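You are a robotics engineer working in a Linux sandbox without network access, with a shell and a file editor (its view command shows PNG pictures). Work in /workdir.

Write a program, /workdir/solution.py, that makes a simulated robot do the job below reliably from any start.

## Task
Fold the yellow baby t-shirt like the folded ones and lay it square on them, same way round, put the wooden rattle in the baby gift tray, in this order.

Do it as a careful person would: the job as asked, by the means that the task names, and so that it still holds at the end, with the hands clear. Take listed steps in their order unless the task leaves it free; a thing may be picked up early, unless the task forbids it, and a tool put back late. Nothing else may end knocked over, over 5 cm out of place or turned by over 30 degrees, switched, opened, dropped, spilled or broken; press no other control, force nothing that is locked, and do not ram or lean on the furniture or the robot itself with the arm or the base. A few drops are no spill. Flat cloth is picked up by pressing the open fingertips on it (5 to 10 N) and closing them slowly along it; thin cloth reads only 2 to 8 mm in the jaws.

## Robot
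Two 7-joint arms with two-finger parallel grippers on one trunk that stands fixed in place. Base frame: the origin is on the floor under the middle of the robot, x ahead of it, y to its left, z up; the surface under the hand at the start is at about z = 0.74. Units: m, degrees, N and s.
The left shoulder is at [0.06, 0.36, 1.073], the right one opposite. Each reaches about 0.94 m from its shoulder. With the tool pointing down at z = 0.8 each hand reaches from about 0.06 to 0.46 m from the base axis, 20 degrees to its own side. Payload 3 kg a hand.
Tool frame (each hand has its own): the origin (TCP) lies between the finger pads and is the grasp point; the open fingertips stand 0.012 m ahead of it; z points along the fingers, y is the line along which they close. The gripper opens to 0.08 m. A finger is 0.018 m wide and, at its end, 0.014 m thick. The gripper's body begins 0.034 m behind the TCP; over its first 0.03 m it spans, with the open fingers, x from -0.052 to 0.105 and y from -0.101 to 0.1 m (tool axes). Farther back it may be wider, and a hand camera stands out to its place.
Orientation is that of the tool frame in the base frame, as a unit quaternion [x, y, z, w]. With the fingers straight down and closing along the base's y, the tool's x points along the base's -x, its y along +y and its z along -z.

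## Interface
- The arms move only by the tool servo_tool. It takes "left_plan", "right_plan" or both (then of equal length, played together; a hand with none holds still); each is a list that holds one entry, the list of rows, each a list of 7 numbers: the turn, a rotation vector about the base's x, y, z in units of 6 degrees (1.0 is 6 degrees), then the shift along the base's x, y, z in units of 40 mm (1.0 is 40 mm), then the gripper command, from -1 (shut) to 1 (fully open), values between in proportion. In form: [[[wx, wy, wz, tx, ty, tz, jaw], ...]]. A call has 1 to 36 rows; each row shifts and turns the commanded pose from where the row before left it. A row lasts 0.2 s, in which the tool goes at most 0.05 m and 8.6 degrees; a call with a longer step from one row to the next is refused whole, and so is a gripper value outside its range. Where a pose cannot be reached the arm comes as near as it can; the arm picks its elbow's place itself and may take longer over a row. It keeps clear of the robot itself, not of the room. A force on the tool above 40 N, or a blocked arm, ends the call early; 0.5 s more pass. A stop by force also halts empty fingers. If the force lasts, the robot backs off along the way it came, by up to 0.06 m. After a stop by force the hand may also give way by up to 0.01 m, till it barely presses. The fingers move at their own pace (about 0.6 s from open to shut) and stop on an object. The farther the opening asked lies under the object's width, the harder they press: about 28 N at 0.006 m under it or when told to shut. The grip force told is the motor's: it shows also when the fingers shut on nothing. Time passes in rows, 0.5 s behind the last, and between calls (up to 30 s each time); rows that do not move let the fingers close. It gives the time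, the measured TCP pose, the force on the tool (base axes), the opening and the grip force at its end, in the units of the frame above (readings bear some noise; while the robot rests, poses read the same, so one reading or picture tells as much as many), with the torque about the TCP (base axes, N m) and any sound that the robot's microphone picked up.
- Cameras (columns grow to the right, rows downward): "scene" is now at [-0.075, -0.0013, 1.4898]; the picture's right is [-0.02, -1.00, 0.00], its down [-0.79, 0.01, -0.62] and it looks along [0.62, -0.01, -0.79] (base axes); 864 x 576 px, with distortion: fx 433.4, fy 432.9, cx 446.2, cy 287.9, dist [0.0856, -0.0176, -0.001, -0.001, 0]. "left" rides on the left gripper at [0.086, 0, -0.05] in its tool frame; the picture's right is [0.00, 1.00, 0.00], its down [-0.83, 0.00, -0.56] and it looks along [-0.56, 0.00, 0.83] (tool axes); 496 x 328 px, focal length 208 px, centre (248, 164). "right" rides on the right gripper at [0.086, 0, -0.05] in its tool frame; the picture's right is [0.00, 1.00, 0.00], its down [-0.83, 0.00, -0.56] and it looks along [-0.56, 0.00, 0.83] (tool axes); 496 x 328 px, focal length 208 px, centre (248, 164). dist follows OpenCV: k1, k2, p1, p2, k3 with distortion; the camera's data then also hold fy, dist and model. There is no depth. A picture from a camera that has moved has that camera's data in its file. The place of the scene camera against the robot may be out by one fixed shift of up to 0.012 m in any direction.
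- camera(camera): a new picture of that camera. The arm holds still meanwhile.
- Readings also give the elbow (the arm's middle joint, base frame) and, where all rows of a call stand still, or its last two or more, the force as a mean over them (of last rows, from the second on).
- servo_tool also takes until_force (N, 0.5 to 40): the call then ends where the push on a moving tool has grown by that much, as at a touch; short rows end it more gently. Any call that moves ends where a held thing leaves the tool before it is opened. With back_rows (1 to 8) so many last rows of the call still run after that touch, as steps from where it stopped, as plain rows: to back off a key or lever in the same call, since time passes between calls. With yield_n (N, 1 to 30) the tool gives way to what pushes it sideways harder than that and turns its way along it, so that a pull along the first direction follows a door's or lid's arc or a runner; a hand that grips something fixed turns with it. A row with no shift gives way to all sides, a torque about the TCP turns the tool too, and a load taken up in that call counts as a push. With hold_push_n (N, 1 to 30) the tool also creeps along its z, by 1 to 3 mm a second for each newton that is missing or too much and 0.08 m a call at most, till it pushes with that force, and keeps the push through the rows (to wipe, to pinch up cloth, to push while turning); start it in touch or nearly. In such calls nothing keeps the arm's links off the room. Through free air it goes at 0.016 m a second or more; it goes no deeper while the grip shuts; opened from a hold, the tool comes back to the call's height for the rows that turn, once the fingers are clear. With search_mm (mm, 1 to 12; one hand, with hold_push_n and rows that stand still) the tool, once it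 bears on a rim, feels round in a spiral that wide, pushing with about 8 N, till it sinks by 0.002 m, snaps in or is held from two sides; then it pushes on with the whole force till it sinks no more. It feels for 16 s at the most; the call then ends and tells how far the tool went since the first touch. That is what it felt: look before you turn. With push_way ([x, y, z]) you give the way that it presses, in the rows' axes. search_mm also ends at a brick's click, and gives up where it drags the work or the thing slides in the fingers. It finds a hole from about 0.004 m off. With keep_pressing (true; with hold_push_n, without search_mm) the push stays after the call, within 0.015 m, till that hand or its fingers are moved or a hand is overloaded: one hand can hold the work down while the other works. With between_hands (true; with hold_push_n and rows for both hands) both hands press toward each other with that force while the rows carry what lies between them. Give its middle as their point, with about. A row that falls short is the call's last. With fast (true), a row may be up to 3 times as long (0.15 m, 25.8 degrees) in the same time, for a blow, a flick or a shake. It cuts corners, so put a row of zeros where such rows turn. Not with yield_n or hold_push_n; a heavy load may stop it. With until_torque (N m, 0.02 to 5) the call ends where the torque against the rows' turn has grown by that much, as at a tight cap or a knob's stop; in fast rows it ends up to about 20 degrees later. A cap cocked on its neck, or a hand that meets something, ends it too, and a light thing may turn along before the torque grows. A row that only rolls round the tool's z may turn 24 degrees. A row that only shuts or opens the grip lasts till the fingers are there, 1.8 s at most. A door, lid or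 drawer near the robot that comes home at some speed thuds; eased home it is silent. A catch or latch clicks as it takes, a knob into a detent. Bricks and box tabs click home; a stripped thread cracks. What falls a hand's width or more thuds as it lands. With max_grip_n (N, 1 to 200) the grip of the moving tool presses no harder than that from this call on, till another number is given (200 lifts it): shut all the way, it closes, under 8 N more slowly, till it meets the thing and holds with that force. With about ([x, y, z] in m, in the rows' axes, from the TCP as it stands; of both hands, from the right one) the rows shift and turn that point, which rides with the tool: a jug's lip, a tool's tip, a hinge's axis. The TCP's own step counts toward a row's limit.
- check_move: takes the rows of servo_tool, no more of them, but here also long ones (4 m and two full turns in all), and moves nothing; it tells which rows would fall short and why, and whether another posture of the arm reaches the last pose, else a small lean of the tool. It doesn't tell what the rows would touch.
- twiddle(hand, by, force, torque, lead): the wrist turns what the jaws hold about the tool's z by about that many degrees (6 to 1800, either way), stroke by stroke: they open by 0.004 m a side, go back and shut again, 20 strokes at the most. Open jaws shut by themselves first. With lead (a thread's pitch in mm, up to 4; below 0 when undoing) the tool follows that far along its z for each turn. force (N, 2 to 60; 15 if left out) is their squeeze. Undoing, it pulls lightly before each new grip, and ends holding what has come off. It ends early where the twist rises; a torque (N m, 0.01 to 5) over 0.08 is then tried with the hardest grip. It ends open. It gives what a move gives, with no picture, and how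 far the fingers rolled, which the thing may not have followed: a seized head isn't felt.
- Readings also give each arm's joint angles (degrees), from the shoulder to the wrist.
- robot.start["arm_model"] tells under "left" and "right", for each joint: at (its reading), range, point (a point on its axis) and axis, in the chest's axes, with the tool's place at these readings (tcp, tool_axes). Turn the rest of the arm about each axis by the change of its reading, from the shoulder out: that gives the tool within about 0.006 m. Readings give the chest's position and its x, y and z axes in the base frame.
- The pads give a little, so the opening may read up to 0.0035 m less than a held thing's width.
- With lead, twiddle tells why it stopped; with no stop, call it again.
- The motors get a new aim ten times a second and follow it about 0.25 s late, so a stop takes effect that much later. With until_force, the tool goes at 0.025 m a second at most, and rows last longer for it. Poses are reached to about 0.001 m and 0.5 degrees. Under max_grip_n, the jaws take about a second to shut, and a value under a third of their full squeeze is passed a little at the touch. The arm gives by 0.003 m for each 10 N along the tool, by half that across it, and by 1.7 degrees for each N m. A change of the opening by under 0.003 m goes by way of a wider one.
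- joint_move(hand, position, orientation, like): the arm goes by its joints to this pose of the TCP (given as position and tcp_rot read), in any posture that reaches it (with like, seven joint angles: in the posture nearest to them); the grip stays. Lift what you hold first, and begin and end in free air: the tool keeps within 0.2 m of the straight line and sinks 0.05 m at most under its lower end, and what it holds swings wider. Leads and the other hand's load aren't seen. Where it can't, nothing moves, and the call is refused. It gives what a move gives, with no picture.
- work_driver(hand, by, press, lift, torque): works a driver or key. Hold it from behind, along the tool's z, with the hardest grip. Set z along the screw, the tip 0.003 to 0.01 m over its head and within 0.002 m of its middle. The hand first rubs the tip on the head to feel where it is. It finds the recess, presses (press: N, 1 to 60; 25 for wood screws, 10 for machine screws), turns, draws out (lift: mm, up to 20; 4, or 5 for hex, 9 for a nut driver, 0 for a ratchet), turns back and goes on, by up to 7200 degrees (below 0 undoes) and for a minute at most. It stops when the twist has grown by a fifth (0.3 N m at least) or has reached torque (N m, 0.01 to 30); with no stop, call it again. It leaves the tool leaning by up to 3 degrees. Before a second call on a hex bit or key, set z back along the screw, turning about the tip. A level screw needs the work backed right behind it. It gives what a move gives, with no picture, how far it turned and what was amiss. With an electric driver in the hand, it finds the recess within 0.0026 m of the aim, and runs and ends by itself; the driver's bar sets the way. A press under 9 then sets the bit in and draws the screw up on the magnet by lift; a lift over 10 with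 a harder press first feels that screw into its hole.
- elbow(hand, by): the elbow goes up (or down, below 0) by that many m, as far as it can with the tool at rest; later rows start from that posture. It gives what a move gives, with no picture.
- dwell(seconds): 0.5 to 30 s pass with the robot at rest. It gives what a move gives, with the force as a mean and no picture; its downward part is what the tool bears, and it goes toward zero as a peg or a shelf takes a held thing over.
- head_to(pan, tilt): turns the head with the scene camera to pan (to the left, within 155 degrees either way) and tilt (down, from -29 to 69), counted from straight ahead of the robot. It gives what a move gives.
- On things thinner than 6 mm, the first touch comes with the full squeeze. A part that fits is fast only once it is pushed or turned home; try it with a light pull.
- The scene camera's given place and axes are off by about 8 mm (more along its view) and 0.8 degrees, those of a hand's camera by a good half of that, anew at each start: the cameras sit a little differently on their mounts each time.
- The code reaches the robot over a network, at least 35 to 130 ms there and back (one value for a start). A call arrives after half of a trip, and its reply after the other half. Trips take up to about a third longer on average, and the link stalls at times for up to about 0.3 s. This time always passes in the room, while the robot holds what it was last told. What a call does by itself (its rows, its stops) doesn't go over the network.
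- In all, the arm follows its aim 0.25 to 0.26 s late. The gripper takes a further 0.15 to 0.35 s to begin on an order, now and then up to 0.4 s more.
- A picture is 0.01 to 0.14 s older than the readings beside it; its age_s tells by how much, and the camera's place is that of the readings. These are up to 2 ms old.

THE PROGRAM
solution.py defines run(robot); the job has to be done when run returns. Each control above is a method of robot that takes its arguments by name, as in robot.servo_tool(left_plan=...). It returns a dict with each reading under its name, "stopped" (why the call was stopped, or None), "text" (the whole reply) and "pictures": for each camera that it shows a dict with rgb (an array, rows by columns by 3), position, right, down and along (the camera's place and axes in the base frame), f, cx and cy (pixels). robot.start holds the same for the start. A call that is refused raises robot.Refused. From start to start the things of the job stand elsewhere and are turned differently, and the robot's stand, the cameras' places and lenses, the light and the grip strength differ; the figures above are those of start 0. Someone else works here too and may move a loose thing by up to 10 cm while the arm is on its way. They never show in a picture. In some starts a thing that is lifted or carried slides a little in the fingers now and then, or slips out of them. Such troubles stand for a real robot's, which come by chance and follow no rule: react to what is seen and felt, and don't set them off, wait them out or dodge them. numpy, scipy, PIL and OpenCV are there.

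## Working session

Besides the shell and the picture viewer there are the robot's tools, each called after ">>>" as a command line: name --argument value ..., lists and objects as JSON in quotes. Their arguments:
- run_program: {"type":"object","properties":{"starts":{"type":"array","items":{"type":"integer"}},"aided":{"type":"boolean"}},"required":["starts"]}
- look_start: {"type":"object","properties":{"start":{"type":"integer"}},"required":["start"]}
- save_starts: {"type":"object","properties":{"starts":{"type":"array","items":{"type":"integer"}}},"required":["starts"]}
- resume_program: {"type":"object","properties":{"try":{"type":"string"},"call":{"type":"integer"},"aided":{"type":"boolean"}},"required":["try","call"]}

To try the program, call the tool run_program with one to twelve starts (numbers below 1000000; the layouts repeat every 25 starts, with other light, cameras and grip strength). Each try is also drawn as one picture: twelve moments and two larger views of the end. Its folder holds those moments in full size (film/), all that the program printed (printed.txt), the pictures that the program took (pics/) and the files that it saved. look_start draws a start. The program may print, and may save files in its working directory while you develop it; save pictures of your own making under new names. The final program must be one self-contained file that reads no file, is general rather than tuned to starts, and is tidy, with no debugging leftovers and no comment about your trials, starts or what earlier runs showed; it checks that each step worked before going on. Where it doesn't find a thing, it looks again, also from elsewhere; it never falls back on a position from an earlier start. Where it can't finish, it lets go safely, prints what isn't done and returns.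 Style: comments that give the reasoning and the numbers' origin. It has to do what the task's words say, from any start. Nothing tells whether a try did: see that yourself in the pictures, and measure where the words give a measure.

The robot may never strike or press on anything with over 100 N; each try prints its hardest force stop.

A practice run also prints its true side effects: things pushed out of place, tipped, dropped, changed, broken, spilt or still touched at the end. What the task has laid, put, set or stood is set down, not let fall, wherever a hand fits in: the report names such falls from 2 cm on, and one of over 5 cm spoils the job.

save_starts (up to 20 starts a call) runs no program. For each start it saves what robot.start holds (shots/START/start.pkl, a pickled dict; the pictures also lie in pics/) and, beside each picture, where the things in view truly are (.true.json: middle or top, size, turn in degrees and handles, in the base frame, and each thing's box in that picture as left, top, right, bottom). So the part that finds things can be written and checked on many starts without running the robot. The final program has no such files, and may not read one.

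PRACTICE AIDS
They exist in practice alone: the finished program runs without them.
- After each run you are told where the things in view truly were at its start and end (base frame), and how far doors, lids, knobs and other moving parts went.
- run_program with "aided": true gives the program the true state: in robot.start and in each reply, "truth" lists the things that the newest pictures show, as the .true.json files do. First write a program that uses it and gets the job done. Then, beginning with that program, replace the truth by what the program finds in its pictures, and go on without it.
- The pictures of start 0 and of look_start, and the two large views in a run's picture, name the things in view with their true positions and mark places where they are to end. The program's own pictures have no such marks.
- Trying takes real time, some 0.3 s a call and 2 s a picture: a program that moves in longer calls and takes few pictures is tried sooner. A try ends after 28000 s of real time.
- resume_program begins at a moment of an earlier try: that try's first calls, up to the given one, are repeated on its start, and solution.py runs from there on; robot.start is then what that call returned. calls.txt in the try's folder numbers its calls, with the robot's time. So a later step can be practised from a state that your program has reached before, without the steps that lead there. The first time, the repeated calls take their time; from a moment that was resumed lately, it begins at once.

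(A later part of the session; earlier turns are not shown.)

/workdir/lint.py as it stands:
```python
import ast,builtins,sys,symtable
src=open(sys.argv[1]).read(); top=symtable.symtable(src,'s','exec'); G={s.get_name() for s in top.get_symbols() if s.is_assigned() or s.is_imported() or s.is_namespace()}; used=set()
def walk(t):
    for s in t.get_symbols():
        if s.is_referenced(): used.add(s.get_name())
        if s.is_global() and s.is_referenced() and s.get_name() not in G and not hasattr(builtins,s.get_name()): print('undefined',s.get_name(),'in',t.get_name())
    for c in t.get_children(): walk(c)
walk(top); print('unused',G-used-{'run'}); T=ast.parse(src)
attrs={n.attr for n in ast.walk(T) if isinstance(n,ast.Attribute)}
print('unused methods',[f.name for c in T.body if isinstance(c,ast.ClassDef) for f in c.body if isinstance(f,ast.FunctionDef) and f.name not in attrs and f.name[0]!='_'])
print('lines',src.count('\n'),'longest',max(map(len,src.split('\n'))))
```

```bash
cd /workdir && head -c 29000 src/d_job.py
```

```text
# ------------------------------------------------------------------------------- the job

class Job:
    def __init__(self, robot):
        self.arms = Arms(robot)
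        self.mounts = {camera: np.zeros(6) for camera in HANDS + ("scene",)}
        self.stack = self.tray = self.bench = self.spread_bench = None

    # ---- Looking.

    def picture(self, camera):
        return Picture(self.arms.call("camera", camera=camera)["pictures"][camera], self.mounts[camera])

    def overview(self, height):
        """The whole table from the scene camera, with the hands out of the way."""
        self.arms.park()
        return Map(self.picture("scene"), height, (0.56, 0.0), (0.44, 0.7), 0.002)

    @staticmethod
    def camera_over(place, height, rotation):
        return Goal(np.append(place[:2], TABLE + height) - rotation.apply(CAMERA_AT), rotation, OPEN)

    def from_above(self, hand, place, height, ahead=0.0):
        """A hand's view from 0.4 m over a place, which takes in the whole shirt. The camera
        looks straight down where the arm's reach allows, else forward from nearer by."""
        self.arms.park(OTHER[hand])
        for slant in range(0, 41, 5):
            spot = np.add(place, (ahead - 0.4 * np.tan(np.radians(slant / 2)), 0))
            goal = self.camera_over(spot, 0.4, pointing(0, slant - CAMERA_TILT))
            if overreach(hand, goal.position, goal.rotation) < 0:
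                break
        self.arms.lift([hand], 0.12)
        self.arms.move({hand: goal}, {hand: Goal()})    # the row at rest outlasts the picture's age
        picture = self.picture(hand)
        self.arms.straighten(hand)
        return Map(picture, height, place, 0.3)

    def search(self, find, height):
        """Applies find to the overview and, as long as it fails, to the hands' views all over the table."""
        with suppress(Trouble):
            return find(self.overview(height))
        for place in [(x, y) for y in (0.05, 0.35, -0.25) for x in (0.45, 0.72)]:
            with suppress(Trouble):
                return find(self.from_above(nearest_hand(place), place, height))
        return find(self.overview(height))

    def see_cloth(self, place=None, height=0.008):
        """The shirt, seen from straight over its middle; place is where it is expected."""
        for _ in range(4):
            if place is None:
                place = self.search(Cloth, height).middle
            plan = self.from_above("right", place, height, 0.035)   # from there the fingers hide none of it
            expected, place = place, None
            with suppress(Trouble):
                cloth = Cloth(plan)
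                place = cloth.middle
                if np.linalg.norm(place - expected) < 0.05:
                    return cloth
        raise Trouble("the yellow shirt cannot be seen whole")

    def see_shirt(self, frame, shape):
        """The shirt and the frame in which it comes nearest to the shape."""
        cloth = self.see_cloth(frame.world((shape.min(0) + shape.max(0)) / 2), 0.015 if shape is PACKET else 0.008)
        return cloth, cloth.fit(shape, frame)

    def see_stack(self):
        rough = self.search(find_stack, STACK_HEIGHT)
        plan = self.from_above("left", rough.origin, STACK_HEIGHT - 0.005)      # its edges are rounded
        self.stack = find_stack(plan)
        self.tray = find_tray(Map(plan.picture, TRAY_HEIGHT, self.stack.origin, 0.3), self.stack)

    def survey(self):
        """Calibrates the cameras, and finds the tray and the room to work in."""
        pictures = {hand: [] for hand in HANDS}
        self.arms.lift(HANDS, 0.25)
        for yaw, slant in ((0, 0), (60, 0), (-60, 0), (0, 30)):
            self.arms.move({hand: self.camera_over((0.45, 0.28 * SIDE[hand]), 0.4, pointing(yaw, slant - CAMERA_TILT))
                            for hand in HANDS}, {"left": Goal()})
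            for hand in HANDS:
                pictures[hand].append(self.picture(hand).data)
        self.mounts = {hand: fit_mount(pictures[hand]) for hand in HANDS} | {"scene": np.zeros(6)}
        self.arms.call("head_to", pan=-3, tilt=52)      # towards the middle of the table
        self.see_stack()
        with suppress(Trouble):
            # Turn the scene camera's view so that it shows the stack where the hand's camera does.
            plan = self.overview(STACK_HEIGHT)
            seen, true = (unit(frame.at(0, 0, STACK_HEIGHT) - plan.picture.position) for frame in (find_stack(plan), self.stack))
            self.mounts["scene"][:3] = np.cross(seen, true) @ plan.picture.axes
        plan = self.overview(0)
        self.bench, self.spread_bench = choose_bench(plan, Cloth(plan), self.tray)

    def over_tray(self, points, margin):
        return np.all(np.abs(self.tray.local(points)) < (TRAY_LENGTH / 2 + margin, TRAY_WIDTH / 2 + margin), axis=-1)

    # ---- Holding cloth.

    def pinch(self, cloth, spots, height=0.023, opening=0.04, bite=0.0, doubt=0.0):
        """Pinches the cloth at a (frame, rotation) for each hand; the frame's u points into the cloth.
        Bare table stops the TCP 0.012 over it, so the way down from height is gone by force. The cloth
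        may lie higher by as much as doubt."""
        def over(level, step=0.04):
            # Tilted a little, the outer finger stands on the table and the cloth cannot slide under it.
            return {hand: Goal(spot.at(0, 0, level), tilted(rotation, spot.axes[0], 3), opening, step)
                    for hand, (spot, rotation) in spots.items()}

        if len(spots) == 1:
            self.arms.park("left")
        else:
            # The hands turn while they are still well apart. Each forearm bulges 0.135 inward at the
            # wrist, so for work close together the elbows go out, which turns the bulges to the back.
            self.arms.move({hand: goal._replace(position=goal.position + (-0.03, 0.12 * SIDE[hand], 0))
                            for hand, goal in over(height + 0.16).items()})
            if np.linalg.norm(spots["left"][0].origin - spots["right"][0].origin) < 0.155:
                self.arms.swing_elbow("left", 35)
                self.arms.swing_elbow("right", 20)
        self.arms.move(over(height + 0.1 + doubt / 2))
        if not cloth.still_lies(self.picture("right"), spots["right"][0].origin):
            raise Trouble("the shirt has been moved")
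        for _ in range(3):
            self.arms.move(over(height + doubt + 0.03), over(height + doubt + 0.012, 0.015))
            self.arms.move(over(height, 0.015), until_force=10)
            # A hard squeeze makes thin cloth cling to the pads; a gentle one stalls on thick folds.
            still = {hand: Goal(rows=2) for hand in spots}
            self.arms.move(still, {hand: Goal(opening=SHUT) for hand in spots}, still, hold_push_n=8, max_grip_n=7)
            if any(self.arms.width(hand) > 0.007 for hand in spots):
                self.arms.move(still, still, max_grip_n=14)
            # A hand that has missed takes a deeper bite.
            spots = {hand: (spot.shifted(0.005), rotation) for hand, (spot, rotation) in spots.items()
                     if not self.arms.holds(hand) or self.arms.width(hand) < bite}
            if not spots:
                return
            opening, bite = opening + 0.004, 0.0
            self.arms.move({hand: Goal(self.arms.position(hand) + (0, 0, 0.008)) for hand in spots},
                           {hand: Goal(opening=0.014, rows=3) for hand in spots})
            self.arms.lift(spots, height + doubt + 0.04)
        raise Trouble("the fingers have not caught the cloth")

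    @staticmethod
    def pair(frame, half, u, height, tilt=0.0, step=0.025):
        """Both hands side by side, closing along u and tilted towards it. Back to back, with their
        cameras outward and leaning apart, they come near enough to each other for the folded shirt."""
        way = 1 if abs(wrap(frame.angle)) < 90 else -1
        apart = np.degrees(np.arcsin((0.136 - half) / WRIST_BACK))      # the wrists need 0.272 between them
        # Where there is room, the arm that reaches across leans more; at 25 degrees a camera meets the table.
        across = np.clip(40 * frame.origin[1], -5, 5) * (apart < 15)
        return {hand: Goal(frame.at(u, way * side * half, height),
                           tilted(pointing(wrap(frame.angle, 0, 180) - 90 * side, np.clip(apart - side * across, 0, 22)),
                                  frame.axes[0], tilt), step=step) for hand, side in SIDE.items()}

    def sweep(self, frame, half, *stations, step=0.025):
        """Takes the pair of hands through stations of (u, height) or (u, height, tilt)."""
        self.arms.move(*(self.pair(frame, half, *station, step=step) for station in stations))

    def release(self, opening):
        self.arms.move({hand: Goal(opening=opening, rows=2) for hand in HANDS})

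    def pinch_end(self, cloth, frame, u, height=0.023, opening=0.04, bite=0.0):
        """Pinches both corners of the end that lies about at u, with the outer fingers 0.007 beyond
        it. Gives the frame of that end and half the distance between the hands."""
        inside = frame.shifted(u - 0.025)
        left, right = (cloth.edge(inside.shifted(0, 0, turn)) for turn in (90, -90))
        # The grippers' bodies reach 0.052 towards each other.
        inside, half = inside.shifted(-0.01, (left - right) / 2), max((left + right) / 2 - 0.014, 0.058)
        goals = self.pair(inside, half, 0, 0)
        lanes = {hand: Frame(goal.position, frame.angle) for hand, goal in goals.items()}
        ends = {hand: cloth.edge(Frame(0.85 * lane.origin + 0.15 * inside.origin, frame.angle), 0.012)
                for hand, lane in lanes.items()}
        end = np.mean(list(ends.values()))
        # As nearly abreast as the bites allow, since bringing them abreast later skews the cloth.
        self.pinch(cloth, {hand: (lane.shifted(np.clip(end, ends[hand] - 0.003, ends[hand] + 0.003) + 0.007 - opening / 2, 0, 180),
                                  goals[hand].rotation) for hand, lane in lanes.items()}, height, opening, bite)
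        return inside.shifted(end), half

    # ---- Laying the shirt out.

    def shake_out(self, cloth):
        """Lifts the shirt by its leftmost corner, shakes it and draws it out to the right, which also
        makes its sides change places."""
        tips = [tip for _, tip, bend in sharp_corners(cloth) if bend > 35 and can_pinch("right", tip.origin)]
        if not tips:
            raise Trouble("the shirt lies out of reach")
        spot = max(tips, key=lambda tip: tip.origin[1] - self.over_tray(tip.origin, 0.03)).shifted(0.017)
        self.pinch(cloth, {"right": (spot, pointing(wrap(spot.angle + 90, 30, 180)))},
                   doubt=0.07 * self.over_tray(spot.origin, 0.1))

        def over(v, height, step=0.04):
            return {"right": Goal(self.bench.at(0.17, v, height), pointing(self.bench.angle), step=step)}

        # It hangs 0.42 long at most.
        self.arms.move({"right": Goal(spot.at(0.05, 0, 0.4), step=0.03)}, over(0.05, 0.5))
        self.arms.move(*[over(0.05, 0.45, 0.05), over(0.05, 0.5, 0.05)] * 4)
        self.arms.move(over(0.17, 0.4), over(0.12, 0.3), over(-0.16, 0.06), over(-0.19, 0.03, 0.02))
        self.arms.move({"right": Goal(opening=0.04, rows=2)}, over(-0.19, 0.16))

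    def spread(self, cloth, corners):
        """Takes the heap by two corners, stretches it and draws it out on the table. Gives the
        places where the corners have been laid."""
        spots, bench = {}, self.spread_bench
        for hand, corner in corners.items():
            corner = Frame(corner.origin, corner.angle)
            inward = np.sign(corner.local(cloth.points.mean(0)))
            # An open finger reaches 0.034 from the TCP, and has to miss the tray's rim.
            for _ in range(15):
                if self.over_tray(corner.world([0, -0.034 * inward[1]]), 0.008):
                    corner = corner.shifted(0, 0.002 * inward[1])
            spots[hand] = corner.shifted(0, 0, 90 * inward[1]), pointing(corner.angle, 8 * inward[0])
        self.pinch(cloth, spots)
        middle = (spots["left"][0].origin + spots["right"][0].origin) / 2
        half = np.linalg.norm(spots["left"][0].origin - middle)
        wider = max(min(0.11 / half, 1.15), 0.95)       # no two corners are nearer than 0.22 along the cloth

        def raised(left, right, step):
            return {hand: Goal(np.append(middle + wider * (spots[hand][0].origin - middle), TABLE + height),
                               tilted(pointing(corners[hand].angle), middle - spots[hand][0].origin, 9), step=step)
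                    for hand, height in zip(HANDS, (left, right))}

        # Each corner is turned to open towards the other hand, so that the cloth is not wrung.
        yaws = {hand: np.clip(corner.angle + wrap(bench.angle - 90 * SIDE[hand] - corner.inward), -75, 75)
                for hand, corner in corners.items()}

        def abreast(u, half, height, step=0.03):
            return {hand: Goal(bench.at(u, SIDE[hand] * half, height), pointing(yaws[hand], 0, -5 * SIDE[hand]), step=step)
                    for hand in HANDS}

        def span():
            return np.linalg.norm(self.arms.position("left") - self.arms.position("right")) / 2 - 0.008

        # Lifted slack and lopsided, whatever lies across the line between the hands slides off it.
        self.arms.move(raised(0.08, 0.11, 0.02))
        taut = self.arms.move(raised(0.23, 0.39, 0.03), until_force=4)
        self.arms.move(abreast(0.14, span() if taut else max(span(), 0.125), 0.36))
        self.arms.move(abreast(0.14, 0.21, 0.36, 0.005), until_force=3, max_grip_n=15)
        half = span()
        self.arms.move(abreast(0.03, half, 0.29), abreast(0.07, half, 0.24), abreast(0.27, half, 0.06),
                       abreast(0.3, half, 0.03, 0.02))
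        self.arms.move({hand: Goal(opening=0.04, rows=2) for hand in HANDS}, abreast(0.3, half, 0.16))
        return {hand: bench.world([0.3, SIDE[hand] * half]) for hand in HANDS}

    def open_up(self, cloth, last):
        """One move towards bringing the hem to light. last is what spread gave the time before."""
        if self.over_tray(cloth.points, 0).mean() < 0.2:
            # Only what is yellow from both sides lies low; high folds shift with the view.
            plans = [self.from_above("right", cloth.middle, 0.006, ahead) for ahead in (0.04, -0.08)]
            low = Cloth(plans[0], plans[0].largest(plans[0].yellow() & (plans[1].yellow() | plans[1].hidden())))
            for corners in far_corners(low):
                # The same two corners again would only give the same result.
                if not last or any(np.linalg.norm(corners[hand].origin - last[hand]) > 0.09 for hand in HANDS):
                    return self.spread(low, corners)
        return self.shake_out(cloth)

    def turn_over(self, cloth, frame):
        """Hangs the shirt up by its hem's corners and draws it onto the bench, collar first. It
        comes to lie on its other side if the hem lay towards the robot."""
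        hem, half = self.pinch_end(cloth, frame, SHIRT_LENGTH)
        self.sweep(hem, half, (-0.026, 0.06))
        half += 0.002
        # Hanging, each sleeve flops to the front or the back. Lifted from beyond, they trail to the
        # back, so they will not end up under the shirt.
        self.sweep(self.bench, half, (0.2, 0.17), (0.33, 0.22), (0.38, 0.28), (0.36, 0.38), step=0.03)
        self.sweep(self.bench, half, (-0.035, 0.38), step=0.035)
        self.sweep(self.bench, half, (-0.025, 0.335), (0.035, 0.27), (0.25, 0.06), (0.312, 0.024), step=0.03)
        self.release(0.02)
        self.sweep(self.bench, half, (0.355, 0.021), step=0.012)       # this unrolls the pinched edge
        self.sweep(self.bench, half, (0.34, 0.16), step=0.04)
        return self.see_shirt(self.bench, OPEN_SHAPE)

    def brush_out(self, sleeve):
        """Pushes a sleeve open that lies folded on top. The fingertips pass just over the body's two
        layers, and rise at the cuff so as not to drag the shirt along."""
        hand = nearest_hand(sleeve.origin)
        self.arms.park(OTHER[hand])
        self.arms.move({hand: Goal(sleeve.at(-0.11, 0, 0.12), pointing(wrap(sleeve.angle, 0, 180)), 0.012)})
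        self.arms.move({hand: Goal(sleeve.at(-0.11, 0, 0.03))})
        self.arms.move(*({hand: Goal(sleeve.at(u, 0, height), step=0.012)}
                         for u, height in ((-0.105, 0.021), (-0.05, 0.019), (-0.015, 0.027), (0.015, 0.027))),
                       {hand: Goal(sleeve.at(0.015, 0, 0.12))})

    def lay_out(self):
        """Brings the shirt, however it lies, to lie open and face down on the bench."""
        cloth, last, failed = self.see_cloth(), None, False
        for _ in range(12):
            frame = None if failed else find_hem(cloth)     # what has just failed is not tried again
            failed, turn = False, 90
            if frame and all(map(can_pinch, HANDS, sorted(frame.world(HEM), key=lambda corner: -corner[1]))):
                # Face up, the hem has to lie towards the robot, face down away from it. While a fold may
                # hide the print, either will do.
                face_up = cloth.flower() is not None
                sure = face_up or cloth.matches(OPEN_SHAPE, frame)
                turn = abs(wrap(self.bench.angle + 180 * face_up - frame.angle, 0, 360 if sure else 180))
            if turn > 35:
                last = self.shake_out(cloth) if turn > 130 else self.open_up(cloth, last)
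                cloth = self.see_cloth(self.spread_bench.world([0.2, 0]))
                continue
            cloth, frame = self.turn_over(cloth, frame)
            if cloth.flower() is None:
                for side in SIDE.values():
                    sleeve, is_open = find_sleeve(cloth, frame, side)
                    if not is_open and cloth.matches(OPEN_SHAPE, frame):
                        self.brush_out(sleeve)
                        cloth, frame = self.see_shirt(frame, OPEN_SHAPE)
                if cloth.matches(OPEN_SHAPE, frame):
                    return cloth, frame
                failed = True
        raise Trouble("the shirt does not come to lie open")

    # ---- Folding.

    def turn_in(self, cloth, frame, side, spot, held, slant, top, low):
        """Pinches the edge at a spot and carries it, over the height top, to its mirror image in the side's
        fold line. held is where the cloth leaves the fingers and slant the edge's, both in the open shirt."""
        start, end = frame.local(spot.origin), np.array([held[0], side * (2 * FOLD_AT - 0.003) - held[1]])
        first, last = wrap(spot.angle + 90, frame.angle, 180), frame.angle + side * slant
        self.pinch(cloth, {"right": (spot, pointing(first))})

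        def way(share, height, step=0.02):
            return {"right": Goal(frame.at(*(start + share * (end - start)), height),
                                  pointing(first + share * (last - first), 0, 8 * side * share), step=step)}

        self.arms.move(way(0.06, 0.04), way(0.28, top - 0.003), way(0.55, top), way(0.9, low + 0.022), way(1, low + 0.014))
        # Sliding off unrolls the pinched edge; fingers that pressed meanwhile would drag the whole shirt.
        touched = self.arms.move(way(1, low, 0.004), until_force=1.2)
        height = self.arms.position("right")[2] - TABLE + (0.006 if touched else 0.002)
        beyond = end - (0, side * 0.03)
        self.arms.move({"right": Goal(frame.at(*end, height), opening=self.arms.width("right") + 0.01, rows=3)},
                       {"right": Goal(frame.at(*beyond, height + 0.002), step=0.012)}, {"right": Goal(frame.at(*beyond, 0.14))})

    def fold_side(self, side, cloth, frame):
        """Turns a side in by its cuff, and then its hem's corner if that has not come along."""
        shape = ONE_SIDE_IN if side < 0 else STRIP
        sleeve = find_sleeve(cloth, frame, side)[0].shifted(-0.06)
        spot = sleeve.shifted(cloth.edge(sleeve) - 0.013, 0, 180)
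        # Laid 0.008 nearer to the collar, the sleeve keeps the side seam taut. Lifted higher than
        # 0.8 of the flap's width, it would drag the shirt.
        held = frame.local(spot.world([0.018, 0])) - (0.008, 0)
        self.turn_in(cloth, frame, side, spot, held, -heading(np.subtract(SLEEVE_HEEL, SLEEVE_TIP)),
                     np.clip(0.8 * (side * held[1] - FOLD_AT), 0.05, 0.07), 0.026 if side < 0 else 0.031)
        cloth, frame = self.see_shirt(frame, shape)
        for _ in range(2):
            tips = [tip for _, tip, bend in sharp_corners(cloth)
                    if bend > 40 and np.all(frame.local(tip.origin) * (1, side) > (0.2, FOLD_AT + 0.025))]
            if not tips or cloth.covers(frame.world(box(0.05, 0.14, side * 0.1, side * 0.14))) > 0.3:
                break       # nothing sticks out, or the sleeve itself still does
            tip = max(tips, key=lambda tip: side * frame.local(tip.origin)[1])
            spot = tip.shifted(0.017)
            self.turn_in(cloth, frame, side, spot, (SHIRT_LENGTH - 0.028, frame.local(spot.origin)[1] + side * 0.004), 45, 0.055, 0.024)
            cloth, frame = self.see_shirt(frame, shape)
        return cloth, frame

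    def fold_up(self, cloth, frame):
        """Brings the hem to the collar, high enough to pass over the sleeves."""
        hem, half = self.pinch_end(cloth, frame, SHIRT_LENGTH)
        self.sweep(hem, half, (-0.03, 0.05))
        half += 0.002
        self.sweep(frame, half, (0.25, 0.105), (0.16, 0.11, -4), (0.06, 0.065, -8), (0.032, 0.04, -8))
        self.release(0.02)
        self.sweep(frame, half, (0.005, 0.042, -8), step=0.012)
        self.sweep(frame, 0.07, (0.007, 0.08, -8), (0.06, 0.16), step=0.04)
        return self.see_shirt(frame, PACKET)

    def carry(self, cloth, frame, level=0.0):
        """Lifts the packet by its fold, which holds all its layers, and draws it over the stack's far
        edge, which keeps them straight. The collar comes to lie at that end, and the front on top."""
        if not level:
            self.see_stack()
        fold, half = self.pinch_end(cloth, frame, PACKET_LENGTH, level + 0.027, 0.035, 0.0045)
        self.sweep(fold, half, (-0.025, level + 0.06))
        self.sweep(fold, half, (-0.11, level + 0.18), (-0.11, 0.27))
        self.sweep(self.stack, half, (0.115, 0.27), (0.115, 0.18))
        self.sweep(self.stack, half, (0.05, 0.165), (0.0, 0.143))
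        self.sweep(self.stack, half, (-0.04, 0.108), (-0.06, 0.087), (-0.066, 0.074), step=0.015)
        self.release(0.03)
        self.sweep(self.stack, half, (-0.084, 0.086), (-0.084, 0.16), step=0.015)
        cloth = Cloth(self.from_above("left", self.stack.origin, STACK_HEIGHT + 0.013))
        return cloth, cloth.fit(STACKED, self.stack)

    def checked(self, step, before, after, cloth, frame):
        """Does a step that takes the shirt from one shape to the next, again if it still has the first."""
        for _ in range(3):
            try:
                result = step(cloth, frame)
                if result[0].matches(after, result[1]):
                    return result
            except Trouble:
                self.arms.let_go()
            cloth, frame = self.see_shirt(frame, before)
            if not cloth.matches(before, frame):
                break
        raise Trouble("the shirt has come out of shape")

    def shirt(self):
        cloth, frame = self.lay_out()
        shapes = OPEN_SHAPE, ONE_SIDE_IN, STRIP, PACKET, STACKED
        steps = partial(self.fold_side, -1), partial(self.fold_side, 1), self.fold_up, self.carry
        for step, before, after in zip(steps, shapes, shapes[1:]):
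            cloth, frame = self.checked(step, before, after, cloth, frame)

        def lies_square(shift, turn):
            return np.linalg.norm(frame.origin - self.stack.origin) < shift and abs(wrap(frame.angle - self.stack.angle)) < turn

        # At 0.015 or 9 degrees a corner overhangs by less than a finger's width.
        for _ in range(2):
            if cloth.matches(STACKED, frame) and not lies_square(0.015, 9):
                cloth, frame = self.carry(cloth, frame.shifted(PACKET_LENGTH / 2, 0, 180), STACK_HEIGHT)
        around = cloth.plan.morph(cloth.mask, cv2.MORPH_DILATE, 0.12) & ~cloth.mask
        uncovered = cloth.plan.morph(cloth.plan.green() & around, cv2.MORPH_OPEN, 0.04)
        flower = cloth.flower()
        if not (cloth.matches(STACKED, frame) and lies_square(0.02, 12)) or uncovered.any():
            raise Trouble("the shirt does not lie square on the folded ones")
        if flower is None or frame.local(flower)[0] > 0:
            raise Trouble("the shirt does not lie the same way round as the folded ones")

    # ---- The rattle.

    def pick_rattle(self, rattle):
        """Takes the rattle by its handle, next to the ball, where its weight is. Gives the hand, its
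        yaw and the frame of the grip. It looks twice on the way down, as the rattle may roll or be moved."""
        hand = nearest_hand(rattle.origin)
        self.arms.park(OTHER[hand])
        yaw = -45 * SIDE[hand]      # the middle of the wrist's range
        for height in (0.16, 0.08):
            yaw = wrap(rattle.angle, yaw, 180)
            self.arms.move({hand: Goal(rattle.at(GRIP_AT, 0, height), pointing(yaw), OPEN)}, {hand: Goal()})
            rattle = find_rattle(Map(self.picture(hand), BALL_RADIUS, rattle.origin, 0.2))
        grip, yaw = rattle.shifted(GRIP_AT), wrap(rattle.angle, yaw, 180)
        if np.linalg.norm(grip.origin - self.arms.position(hand)[:2]) > 0.02:
            raise Trouble("the rattle has been moved")
        self.arms.move({hand: Goal(grip.at(0, 0, 0.045), pointing(yaw), 0.04, 0.02)})
        self.arms.move({hand: Goal(grip.at(0, 0, 0.021), pointing(yaw), step=0.005)}, until_force=4)
        self.arms.move({hand: Goal(opening=SHUT)}, {hand: Goal(rows=2)}, max_grip_n=200)
        if not HANDLE_RADIUS < self.arms.width(hand) < 3 * HANDLE_RADIUS:
            raise Trouble("the fingers have not caught the rattle's handle")
        return hand, yaw, grip

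    def rattle(self):
        hand, yaw, grip = self.pick_rattle(self.search(find_rattle, BALL_RADIUS))
        # It goes across the tray's free end, where the opening fingers just miss the rim.
        turn = wrap(self.tray.angle + 90, -90 * SIDE[hand], 180) - yaw
        free = -np.sign(self.tray.local(self.stack.origin)[0])
        spot = self.tray.world([free * (TRAY_LENGTH / 2 - 0.045), 0])

        def over(place, height, turned, step=0.03):
            return {hand: Goal(np.append(place, TABLE + height), pointing(yaw + turned * turn), step=step)}

        # It is carried low and round the stack, by the bare bench's side if the arm reaches that.
        ends = np.clip(self.stack.local([grip.origin, spot])[:, 0], -0.18, 0.18)
        way = min((self.stack.world([(u, v) for u in ends]) for v in (-0.18, 0.18)),
                  key=lambda way: (not can_pinch(hand, way[0]), np.linalg.norm(way[1] - self.bench.origin)))
        self.arms.move(over(grip.origin, 0.085, 0), over(way[0], 0.085, 0.3), over(way[1], 0.08, 1), over(spot, 0.07, 1))
        self.arms.move(over(spot, TRAY_FLOOR + 0.016, 1, 0.004), until_force=3)
        self.arms.move({hand: Goal(opening=self.arms.width(hand) + 0.014, rows=3)}, over(spot, 0.16, 1, 0.02))
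        rattle = find_rattle(self.from_above("left", self.tray.origin, TRAY_FLOOR + BALL_RADIUS))
        if not self.over_tray(rattle.world([(-BALL_RADIUS, 0), (HANDLE_END, 0)]), 0).all():
            raise Trouble("the rattle does not lie in the tray")
        self.arms.park()


def run(robot):
    job = Job(robot)
    both = "the shirt is not folded and stacked, and the rattle is not in the tray"
    for step, undone in ((job.survey, both), (job.shirt, both), (job.rattle, "the rattle is not in the tray")):
        for _ in range(TRIES):
            try:
                step()
                break
            except Trouble as trouble:
                reason = trouble
                job.arms.let_go()
        else:
            print(f"Not done: {undone} ({reason}).")
            return
```

```bash
cd /workdir && tail -c +29001 src/d_job.py
```

```text
(no output)
```

```bash
cd /workdir && sed -n 103,122p src/b_see.py; cat sm.py m2.py m6.py t14.py ed.py res.py; ls runs | tail -5; ls shots | head -50 | tr '\n' ' '
```

```text
        """The shirt is 0.32 yellower than the table, no redder and much brighter; pale wood
        is at most 0.2 yellower, and redder."""
        yellowness, redness = self.blur(self.yellowness, 0.001), self.blur(self.redness, 0.002)
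        mask = (yellowness - 1.5 * np.maximum(redness, 0) > 0.18) & (redness > -0.17) & (self.brightness > -0.6)
        mask = self.morph(self.morph(mask, cv2.MORPH_OPEN, 0.004), cv2.MORPH_CLOSE, 0.006)
        return self.largest(mask, (yellowness > 0.25) & (self.brightness > 0))

    def green(self):
        """The top folded shirt is 0.28 less red than the table and, unlike leaves, brighter."""
        return (self.blur(self.redness, 0.0015) < -0.16) & (self.brightness > -0.15) & (np.abs(self.yellowness) < 0.2)


class Cloth:
    """The yellow shirt as a map shows it."""

    def __init__(self, plan, mask=None):
        self.plan, self.mask = plan, plan.yellow() if mask is None else mask
        self.area = plan.area(self.mask)
        if self.area < 0.008:       # even in a heap it covers three times as much
            raise Trouble("the yellow shirt is not in view")
# compact summary of a run's logs
from rep import dirs
import sys,re,os
os.system('date')
for d in dirs(sys.argv[1] if len(sys.argv)>1 else '-'):
    L=open(d+'/log.txt').read().split('\n')
    print('==',d[5:],*[l for l in L if l.startswith(('VARIANT','END'))],open(d+'/printed.txt').read().strip()[:200])
    print('  pinch',*['%s:%s'%(l.split()[1],'/'.join('%.0f'%(float(w)*1e4) for w in re.findall(r"'[lr]', [\d.]+, ([-\d.e]+)",l))) for l in L if 'pinched' in l])
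    s=[l.split()[2]+':'+l.split()[3] for l in L if 'sleeve short' in l]
    if s: print('  short',*sorted(set(s)))
    for l in L:
        if l.startswith(('TROUBLE','NOTE')) or 'Error' in l or 'TXT' in l: print('  ',l[:200])
    T=[l for l in L if l.startswith('  true')]
    for l in T[-int(sys.argv[2]) if len(sys.argv)>2 else -3:]: print(l)
# one column per start, strip pictures in the bench frame
from rep import *
def view(P,f,u0,u1,v,h,s):
    U,V=np.meshgrid(np.arange(u1,u0,-1/s),np.arange(v,-v,-1/s),indexing='ij'); W=f.world(np.dstack([U,V]))
    x,y=P.pixels(np.dstack([W,U*0+TABLE+h])); im=cv2.remap(P.data['rgb'],x.astype('f'),y.astype('f'),cv2.INTER_CUBIC)[:,:,::-1]
    return np.clip(im*(215/np.percentile(im[...,2],95)),0,255).astype(np.uint8)
if __name__=='__main__':
  cols=[]; s=int(sys.argv[2]) if len(sys.argv)>2 else 380
  for d in dirs(sys.argv[1]):
    if len(sys.argv)>3 and d.split('start')[1] not in sys.argv[3].split(','): continue
    D=loadrun(d); b=Frame(*D['job']['bench']); st=Frame(*D['job']['stack']); ims=[]
    for p in D['pics']:
        if p['cam']=='scene' or re.search('survey|open_up|see_stack|rattle|pinch|turn_in',p['tag']) or p['n']<45: continue
        if p['cam']=='left': im=view(p['P'],st,-0.13,0.14,0.215,0.055,s)
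        else: im=view(p['P'],b,-0.04,0.22 if 'carry' in p['tag'] or 'packet' in p['tag'] else 0.37,0.215,0.008,s)
        cv2.putText(im,'%s #%d'%(d.split('start')[1],p['n']),(2,12),0,0.4,(255,255,255),1); ims.append(im)
    if ims: cols.append(np.vstack(ims))
  H=max(len(c) for c in cols); cv2.imwrite('v/c.jpg',np.hstack([np.pad(c,((0,H-len(c)),(0,1),(0,0))) for c in cols]))
# one column per start: the last overhead picture after each action
from m2 import *
s=int(sys.argv[2]); cols=[]; hs=[]
for d in dirs(sys.argv[1]):
    n=d.split('start')[1]
    if len(sys.argv)>3 and sys.argv[3]!='-' and n not in sys.argv[3].split(','): continue
    D=loadrun(d); b=Frame(*D['job']['bench']); ims={}
    acts=[(int(l.split()[1]),l.split()[2]) for l in open(d+'/log.txt') if l.startswith('>')]
    for p in D['pics']:
        if p['tag'].endswith('hang'):
            x,y=p['P'].pixels(b.at(0.15,0,0.17)); hs.append(cv2.getRectSubPix(p['data']['rgb'][:,:,::-1].copy(),(300,200),(float(x),float(y))))
        if p['cam']!='right' or re.search('survey|open_up|see_stack|rattle|pinch|turn_in',p['tag']) or p['n']<(int(sys.argv[4]) if len(sys.argv)>4 else 35): continue
        im=view(p['P'],b,-0.06,0.40,0.25,0.008,s); a=[x for x in acts if x[0]<p['n']][-1]
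        cv2.putText(im,'%s #%d %s'%(n,p['n'],a[1]),(2,12),0,0.4,(255,255,255),1); ims[a]=im
    cols.append(np.vstack(list(ims.values())[:int(sys.argv[5]) if len(sys.argv)>5 else 12]))
H=max(len(c) for c in cols); cv2.imwrite('v/c.jpg',np.hstack([np.pad(c,((0,H-len(c)),(0,1),(0,0))) for c in cols]))
if hs: cv2.imwrite('v/b.jpg',mont(hs,6))
# numbers behind Cloth.matches for each checking picture
from rep import *
def nums(c,shape,f):
    poly=f.world(shape)
    out=[c.plan.area(c.mask&~c.plan.morph(c.plan.fill(poly),cv2.MORPH_DILATE,2*m))*1e4 for m in (0.010,0.018)]
    return '%.2f/%.0f/%.0f/A%.0f'%(c.covers(poly),*out,c.area*1e4)
for d in dirs(sys.argv[1]):
    D=loadrun(d); f=Frame(*D['job']['bench']); st=Frame(*D['job']['stack']); o=[]
    for p in D['pics']:
        if p['cam']=='scene' or re.search('survey|open_up|see_stack|rattle|pinch|turn_in',p['tag']) or p['n']<45: continue
        if p['cam']=='left':
            c=Cloth(Map(p['P'],STACK_HEIGHT+0.013,st.origin,0.3)); g=c.fit(STACKED,st)
            un=c.plan.morph(c.plan.green()&~c.mask,cv2.MORPH_OPEN,0.04)
            o.append('%d ST %s d%s a%.0f un%d'%(p['n'],nums(c,STACKED,g),np.round(st.local(g.origin)*1000),wrap(g.angle-st.angle),un.sum()))
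            if un.any(): o.append(str(st.local(c.plan.points[un].mean(0))))
        else:
            c=Cloth(Map(p['P'],0.008,f.world([0.15,0]),0.3))
            n,s=('O',OPEN_SHAPE) if c.area>0.082 else ('1',ONE_SIDE_IN) if c.area>0.055 else ('S',STRIP) if c.area>0.032 else ('P',PACKET)
            f=c.fit(s,f); o.append('%d %s %s'%(p['n'],n,nums(c,s,f)))
    print(d[-2:],' | '.join(o))
def rep(f,*pairs):
    f='src/'+{'a':'a_head','b':'b_see','c':'c_move','d':'d_job','z':'z_dev'}[f]+'.py'; s=open(f).read()
    for a,b in zip(pairs[::2],pairs[1::2]):
        if isinstance(a,tuple):
            assert s.count(a[0])==1,(a[0],s.count(a[0])); i=s.index(a[0]); j=s.index(a[1],i+1) if a[1] else len(s); s=s[:i]+b+s[j:]
        else:
            assert s.count(a)==1,(a,s.count(a)); s=s.replace(a,b)
    open(f,'w').write(s)
# usage: res.py runs,csv exp.py  -> solution.py that resumes at any camera call of those runs
import sys,os
from rep import *
S=[]
for r in sys.argv[1].split(','):
  for d in dirs(r):
    D=pickle.load(open(d+'/pics.pkl','rb')); j=D['job']
    st=dict(start=int(d.split('start')[1]),mounts={k:v.tolist() for k,v in j['mounts'].items()},**{k:(j[k][0].tolist(),j[k][1]) for k in ('stack','tray','bench')})
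    st['keys']=[(p['n'],np.round(np.append(p['data']['position'],p['data']['along']),5).tolist()) for p in D['pics']]
    S.append(st)
open('_res.py','w').write('\n_STATES=%r\n'%S+'''
def _run(robot):
    job = Job(robot); cam, data = list(robot.start['pictures'].items())[0]; m = np.append(data['position'], data['along'])
    _, n, k = min((np.abs(m - key).sum(), n, k) for k, st in enumerate(_STATES) for n, key in st['keys']); st = _STATES[k]; _N[0] = n
    job.mounts = {k: np.array(v) for k, v in st['mounts'].items()}
    for k in ('stack', 'tray', 'bench'): setattr(job, k, Frame(*st[k]))
    for h in HANDS: job.arms.opening[h] = SHUT if job.arms.width(h) < 0.012 else job.arms.width(h) if job.arms.width(h) < 0.07 else OPEN
    exp(job, Picture(data, job.mounts[cam]), st['start'])
''')
os.system('bash mk.sh src/z_dev.py _res.py '+sys.argv[2])
041_start54
041_start55
041_start56
041_start63
041_start81
0 1 10 11 12 13 14 2 25 26 27 28 29 3 30 31 32 33 34 35 36 37 38 39 4 5 6 7 8 9 
```

```bash
cd /workdir && echo "TRIES = 2" > x.py && bash mk.sh src/z_dev.py x.py && python3 lint.py sol.py; cat t15.py t16.py | head -80; cat lib0.py | head -60; cat viz.py | head -60
```

```text
unused set()
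unused methods []
lines 1135 longest 136
# mid-fold depth against the fold's final place
from m2 import *
ims=[]
for d in dirs(sys.argv[1]):
    D=loadrun(d); f=Frame(*D['job']['bench']); o=[]
    L={int(l.split()[1]):np.array(re.search(r'\| r \[([^\]]*)\]',l).group(1).split(),float) for l in open(d+'/log.txt') if l.startswith('   .') and '| r [' in l}
    ps=[p for p in D['pics'] if p['cam']=='right' and not re.search('survey|open_up|see_stack|rattle|pinch',p['tag']) and p['n']>45]
    for i,p in enumerate(ps):
        if not p['tag'].endswith('turn_in'): continue
        c0,c1=(Cloth(Map(q['P'],0.008,f.world([0.15,0]),0.3)) for q in (ps[i-1],ps[i+1]))
        f=c0.fit(OPEN_SHAPE if c0.area>0.08 else ONE_SIDE_IN,f)
        s0,h,e=(f.local(L[p['n']+k]) for k in (-2,-1,1)); side=np.sign(s0[1])
        u=h[0]-0.005; lane=f.shifted(u,side*0.05,side*90)
        dep=0.05+Cloth(Map(p['P'],0.012,lane.origin,0.15,wood=c0.plan.wood)).edge(lane,0.03)
        fin=[0.03+c1.edge(f.shifted(a,side*0.03,side*90),0.03) for a in (0.05,0.1,0.17,0.3)]
        oth=[c1.edge(f.shifted(0.18,0,-side*90),0.03)-c0.edge(f.shifted(0.18,0,-side*90),0.03)]
        o.append('%+d from %d at %d dep %d go %d -> %s drag %d'%(side,1e3*side*s0[1],1e3*side*h[1],1e3*dep,1e3*side*(h[1]-e[1]),np.round(1e3*np.array(fin)).astype(int),1e3*oth[0]))
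        if len(ims)<8: ims.append(cv2.resize(p['data']['rgb'][:,:,::-1],None,fx=0.8,fy=0.8))
    print(d[-2:],' | '.join(o))
cv2.imwrite('v/b.jpg',mont(ims,4))
from rep import *
ims=[]
for n,k in ((25,105),(38,104),(55,86),(63,106)):
    D=loadrun('runs/041_start%d'%n); ps=[p for p in D['pics'] if p['n']<=k][-3:]
    L={int(l.split()[1]):np.array(re.search(r'\| r \[([^\]]*)\]',l).group(1).split(),float) for l in open('runs/041_start%d/log.txt'%n) if l.startswith('   .') and '| r [' in l}
    pl=[Map(p['P'],0.006,(0.55,-0.28),0.3) for p in ps[:2]]; c=Cloth(pl[0],pl[0].largest(pl[0].yellow()&pl[1].yellow()))
    plan=Map(ps[2]['P'],0.006,L[k-1][:2],0.07,0.002,c.plan.wood); was=c.plan.read(c.mask,plan.points)>0.5
    rgb=plan.sample(plan.points,TABLE+0.006)[0][:,:,::-1].astype(np.uint8)
    m=np.dstack([plan.brightness<-0.6,was,plan.yellow()]).astype(np.uint8)*255
    ims+=[cv2.resize(ps[2]['data']['rgb'][:,:,::-1],(212,140))]+[cv2.resize(a[::-1,::-1],(140,140)) for a in (rgb,m)]
    print(np.percentile(plan.yellowness[was],[10,50,90]),np.percentile(plan.brightness[was],[10,50,90]),np.percentile(plan.yellowness[~was],[10,50,90]),np.percentile(plan.brightness[~was],[10,50,90]))
cv2.imwrite('v/b.jpg',np.hstack(ims))
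import numpy as np, cv2, pickle, time
from scipy.spatial.transform import Rotation as Rot
np.set_printoptions(precision=4,suppress=True,linewidth=150)
import builtins
_LOG=open('log.txt','w')
def print(*a): builtins.print(*a,file=_LOG); _LOG.flush()
Z=np.array([0,0,1.])
DOWN=Rot.from_quat([0,1,0,0])
def ori(yaw=0,pitch=0,roll=0):
    # pitch>0: fingers lean towards the (yawed) +x ; roll>0: fingers lean to (yawed) +y
    return Rot.from_euler('z',yaw,degrees=True)*Rot.from_euler('y',-pitch,degrees=True)*Rot.from_euler('x',roll,degrees=True)*DOWN
class B:
    def __init__(s,robot):
        s.r=robot; s.last=robot.start
        s.jaw={h:(1. if robot.start[h+'_grip_width']>0.07 else (-1. if robot.start[h+'_grasp_force']>3 else robot.start[h+'_grip_width']/0.04-1)) for h in('left','right')}
        s.n=0
    def pos(s,h): return np.array(s.last[h+'_position'])
    def rot(s,h): return Rot.from_quat(s.last[h+'_tcp_rot'])
    def take(s,r):
        if 'left_position' in r: s.last=r
        if r.get('stopped') and 'as was asked' not in r['stopped']: print('STOPPED',r['stopped'])
        for l in r['text'].split('\n'):
            if not l.startswith(('left_','right_','time','chest','head pan','taken','left joints','right joints','stops so far','stopped in')) and 'as was asked' not in l: print('  TXT',l[:400])
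        return r
    def path(s,wps,step=0.04,turn=7,**kw):
        """wps: list of dict hand->(pos,rot,jaw) (None keeps), optional 'n' rows"""
        hs=[h for h in('left','right') if any(h in w for w in wps)]
        cur={h:(s.pos(h),s.rot(h),s.jaw[h]) for h in hs}
        rows={h:[] for h in hs}
        for w in wps:
            tg={};n=1
            for h in hs:
                t=list(w.get(h,()))+[None]*3
                tg[h]=tuple(c if v is None else v for c,v in zip(cur[h],t))
                n=max(n,np.linalg.norm(np.array(tg[h][0])-cur[h][0])/w.get('step',step),np.degrees((tg[h][1]*cur[h][1].inv()).magnitude())/turn)
            n=w.get('n',int(np.ceil(n)))
            for h in hs:
                d=(np.array(tg[h][0])-cur[h][0])/n/0.04
                wv=(tg[h][1]*cur[h][1].inv()).as_rotvec(degrees=True)/n/6
                for i in range(n):
                    rows[h].append([*map(float,wv),*map(float,d),float(cur[h][2]+(tg[h][2]-cur[h][2])*(i+1)/n)])
                    rows[h][-1][6]=min(1,max(-1,rows[h][-1][6]))
                cur[h]=(np.array(tg[h][0]),tg[h][1],tg[h][2])
        N=len(rows[hs[0]])
        for i in range(0,N,36):
            r=s.take(s.r.servo_tool(**{h+'_plan':[rows[h][i:i+36]] for h in hs},**kw))
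            for h in hs: s.jaw[h]=rows[h][i:i+36][-1][6]
            if r['stopped']: break
        return r
    def go(s,h,p=None,R=None,j=None,n=None,**kw):
        w={h:(p,R,j)}
        if n: w['n']=n
        return s.path([w],**kw)
    def show(s,tag=''):
        l=s.last
        print(tag,'t',l['time'],*[f"| {h[0]} {l[h+'_position']} F{l[h+'_wrist_force']} w{l[h+'_grip_width']} g{l[h+'_grasp_force']}" for h in('left','right')])
    def pic(s,c,name=None):
        r=s.take(s.r.camera(camera=c))
        p=r['pictures'][c]
        for t in r.get('truth') or []:
import json,cv2,numpy as np,glob
from mont import mont
def load(f):
    c=json.load(open(f[:-4]+'.json'))
    for k in('position','right','down','along','dist'):
        if k in c: c[k]=np.array(c[k],float)
    c['rgb']=cv2.imread(f)[:,:,::-1].copy(); return c
def proj(c,P):
    d=np.asarray(P,float)-c['position']; z=d@c['along']
    x=d@c['right']/z; y=d@c['down']/z
    if 'dist' in c:
        k1,k2,p1,p2,k3=c['dist']; r=x*x+y*y; g=1+r*(k1+r*(k2+r*k3))
        x,y=x*g+2*p1*x*y+p2*(r+2*x*x),y*g+p1*(r+2*y*y)+2*p2*x*y
    return np.stack([c['cx']+c['f']*x,c['cy']+c.get('fy',c['f'])*y],-1)
def ortho(c,cen,half,z,res=0.0005,grid=0.05,pts=()):
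    hx,hy=(half,half) if np.isscalar(half) else half
    xs=cen[0]+hx-np.arange(int(2*hx/res))*res; ys=cen[1]+hy-np.arange(int(2*hy/res))*res
    X,Y=np.meshgrid(xs,ys,indexing='ij'); uv=proj(c,np.stack([X,Y,X*0+z],-1)).astype(np.float32)
    im=cv2.remap(c['rgb'],uv[...,0],uv[...,1],cv2.INTER_CUBIC)[:,:,::-1].copy()
    px=lambda p:(int((ys[0]-p[1])/res),int((xs[0]-p[0])/res))
    if grid:
        gx=np.arange(np.ceil(xs[-1]/grid),xs[0]/grid)*grid; gy=np.arange(np.ceil(ys[-1]/grid),ys[0]/grid)*grid
        for x in gx:
            cv2.putText(im,'%.2f'%x,(0,px((x,0))[1]+4),0,0.4,(255,255,255),1)
            for y in gy: cv2.drawMarker(im,px((x,y)),(255,255,255),0,5,1)
        for y in gy: cv2.putText(im,'%.2f'%y,(px((0,y))[0]-16,im.shape[0]-3),0,0.4,(255,255,255),1)
    for i,p in enumerate(pts):
        p=np.array(p,float)
        if len(p)==3: p=c['position']+(p-c['position'])*(z-c['position'][2])/(p[2]-c['position'][2])
        cv2.circle(im,px(p),3,(0,0,255),-1); cv2.putText(im,str(i),px(p),0,0.6,(255,0,0),2)
    return im
```

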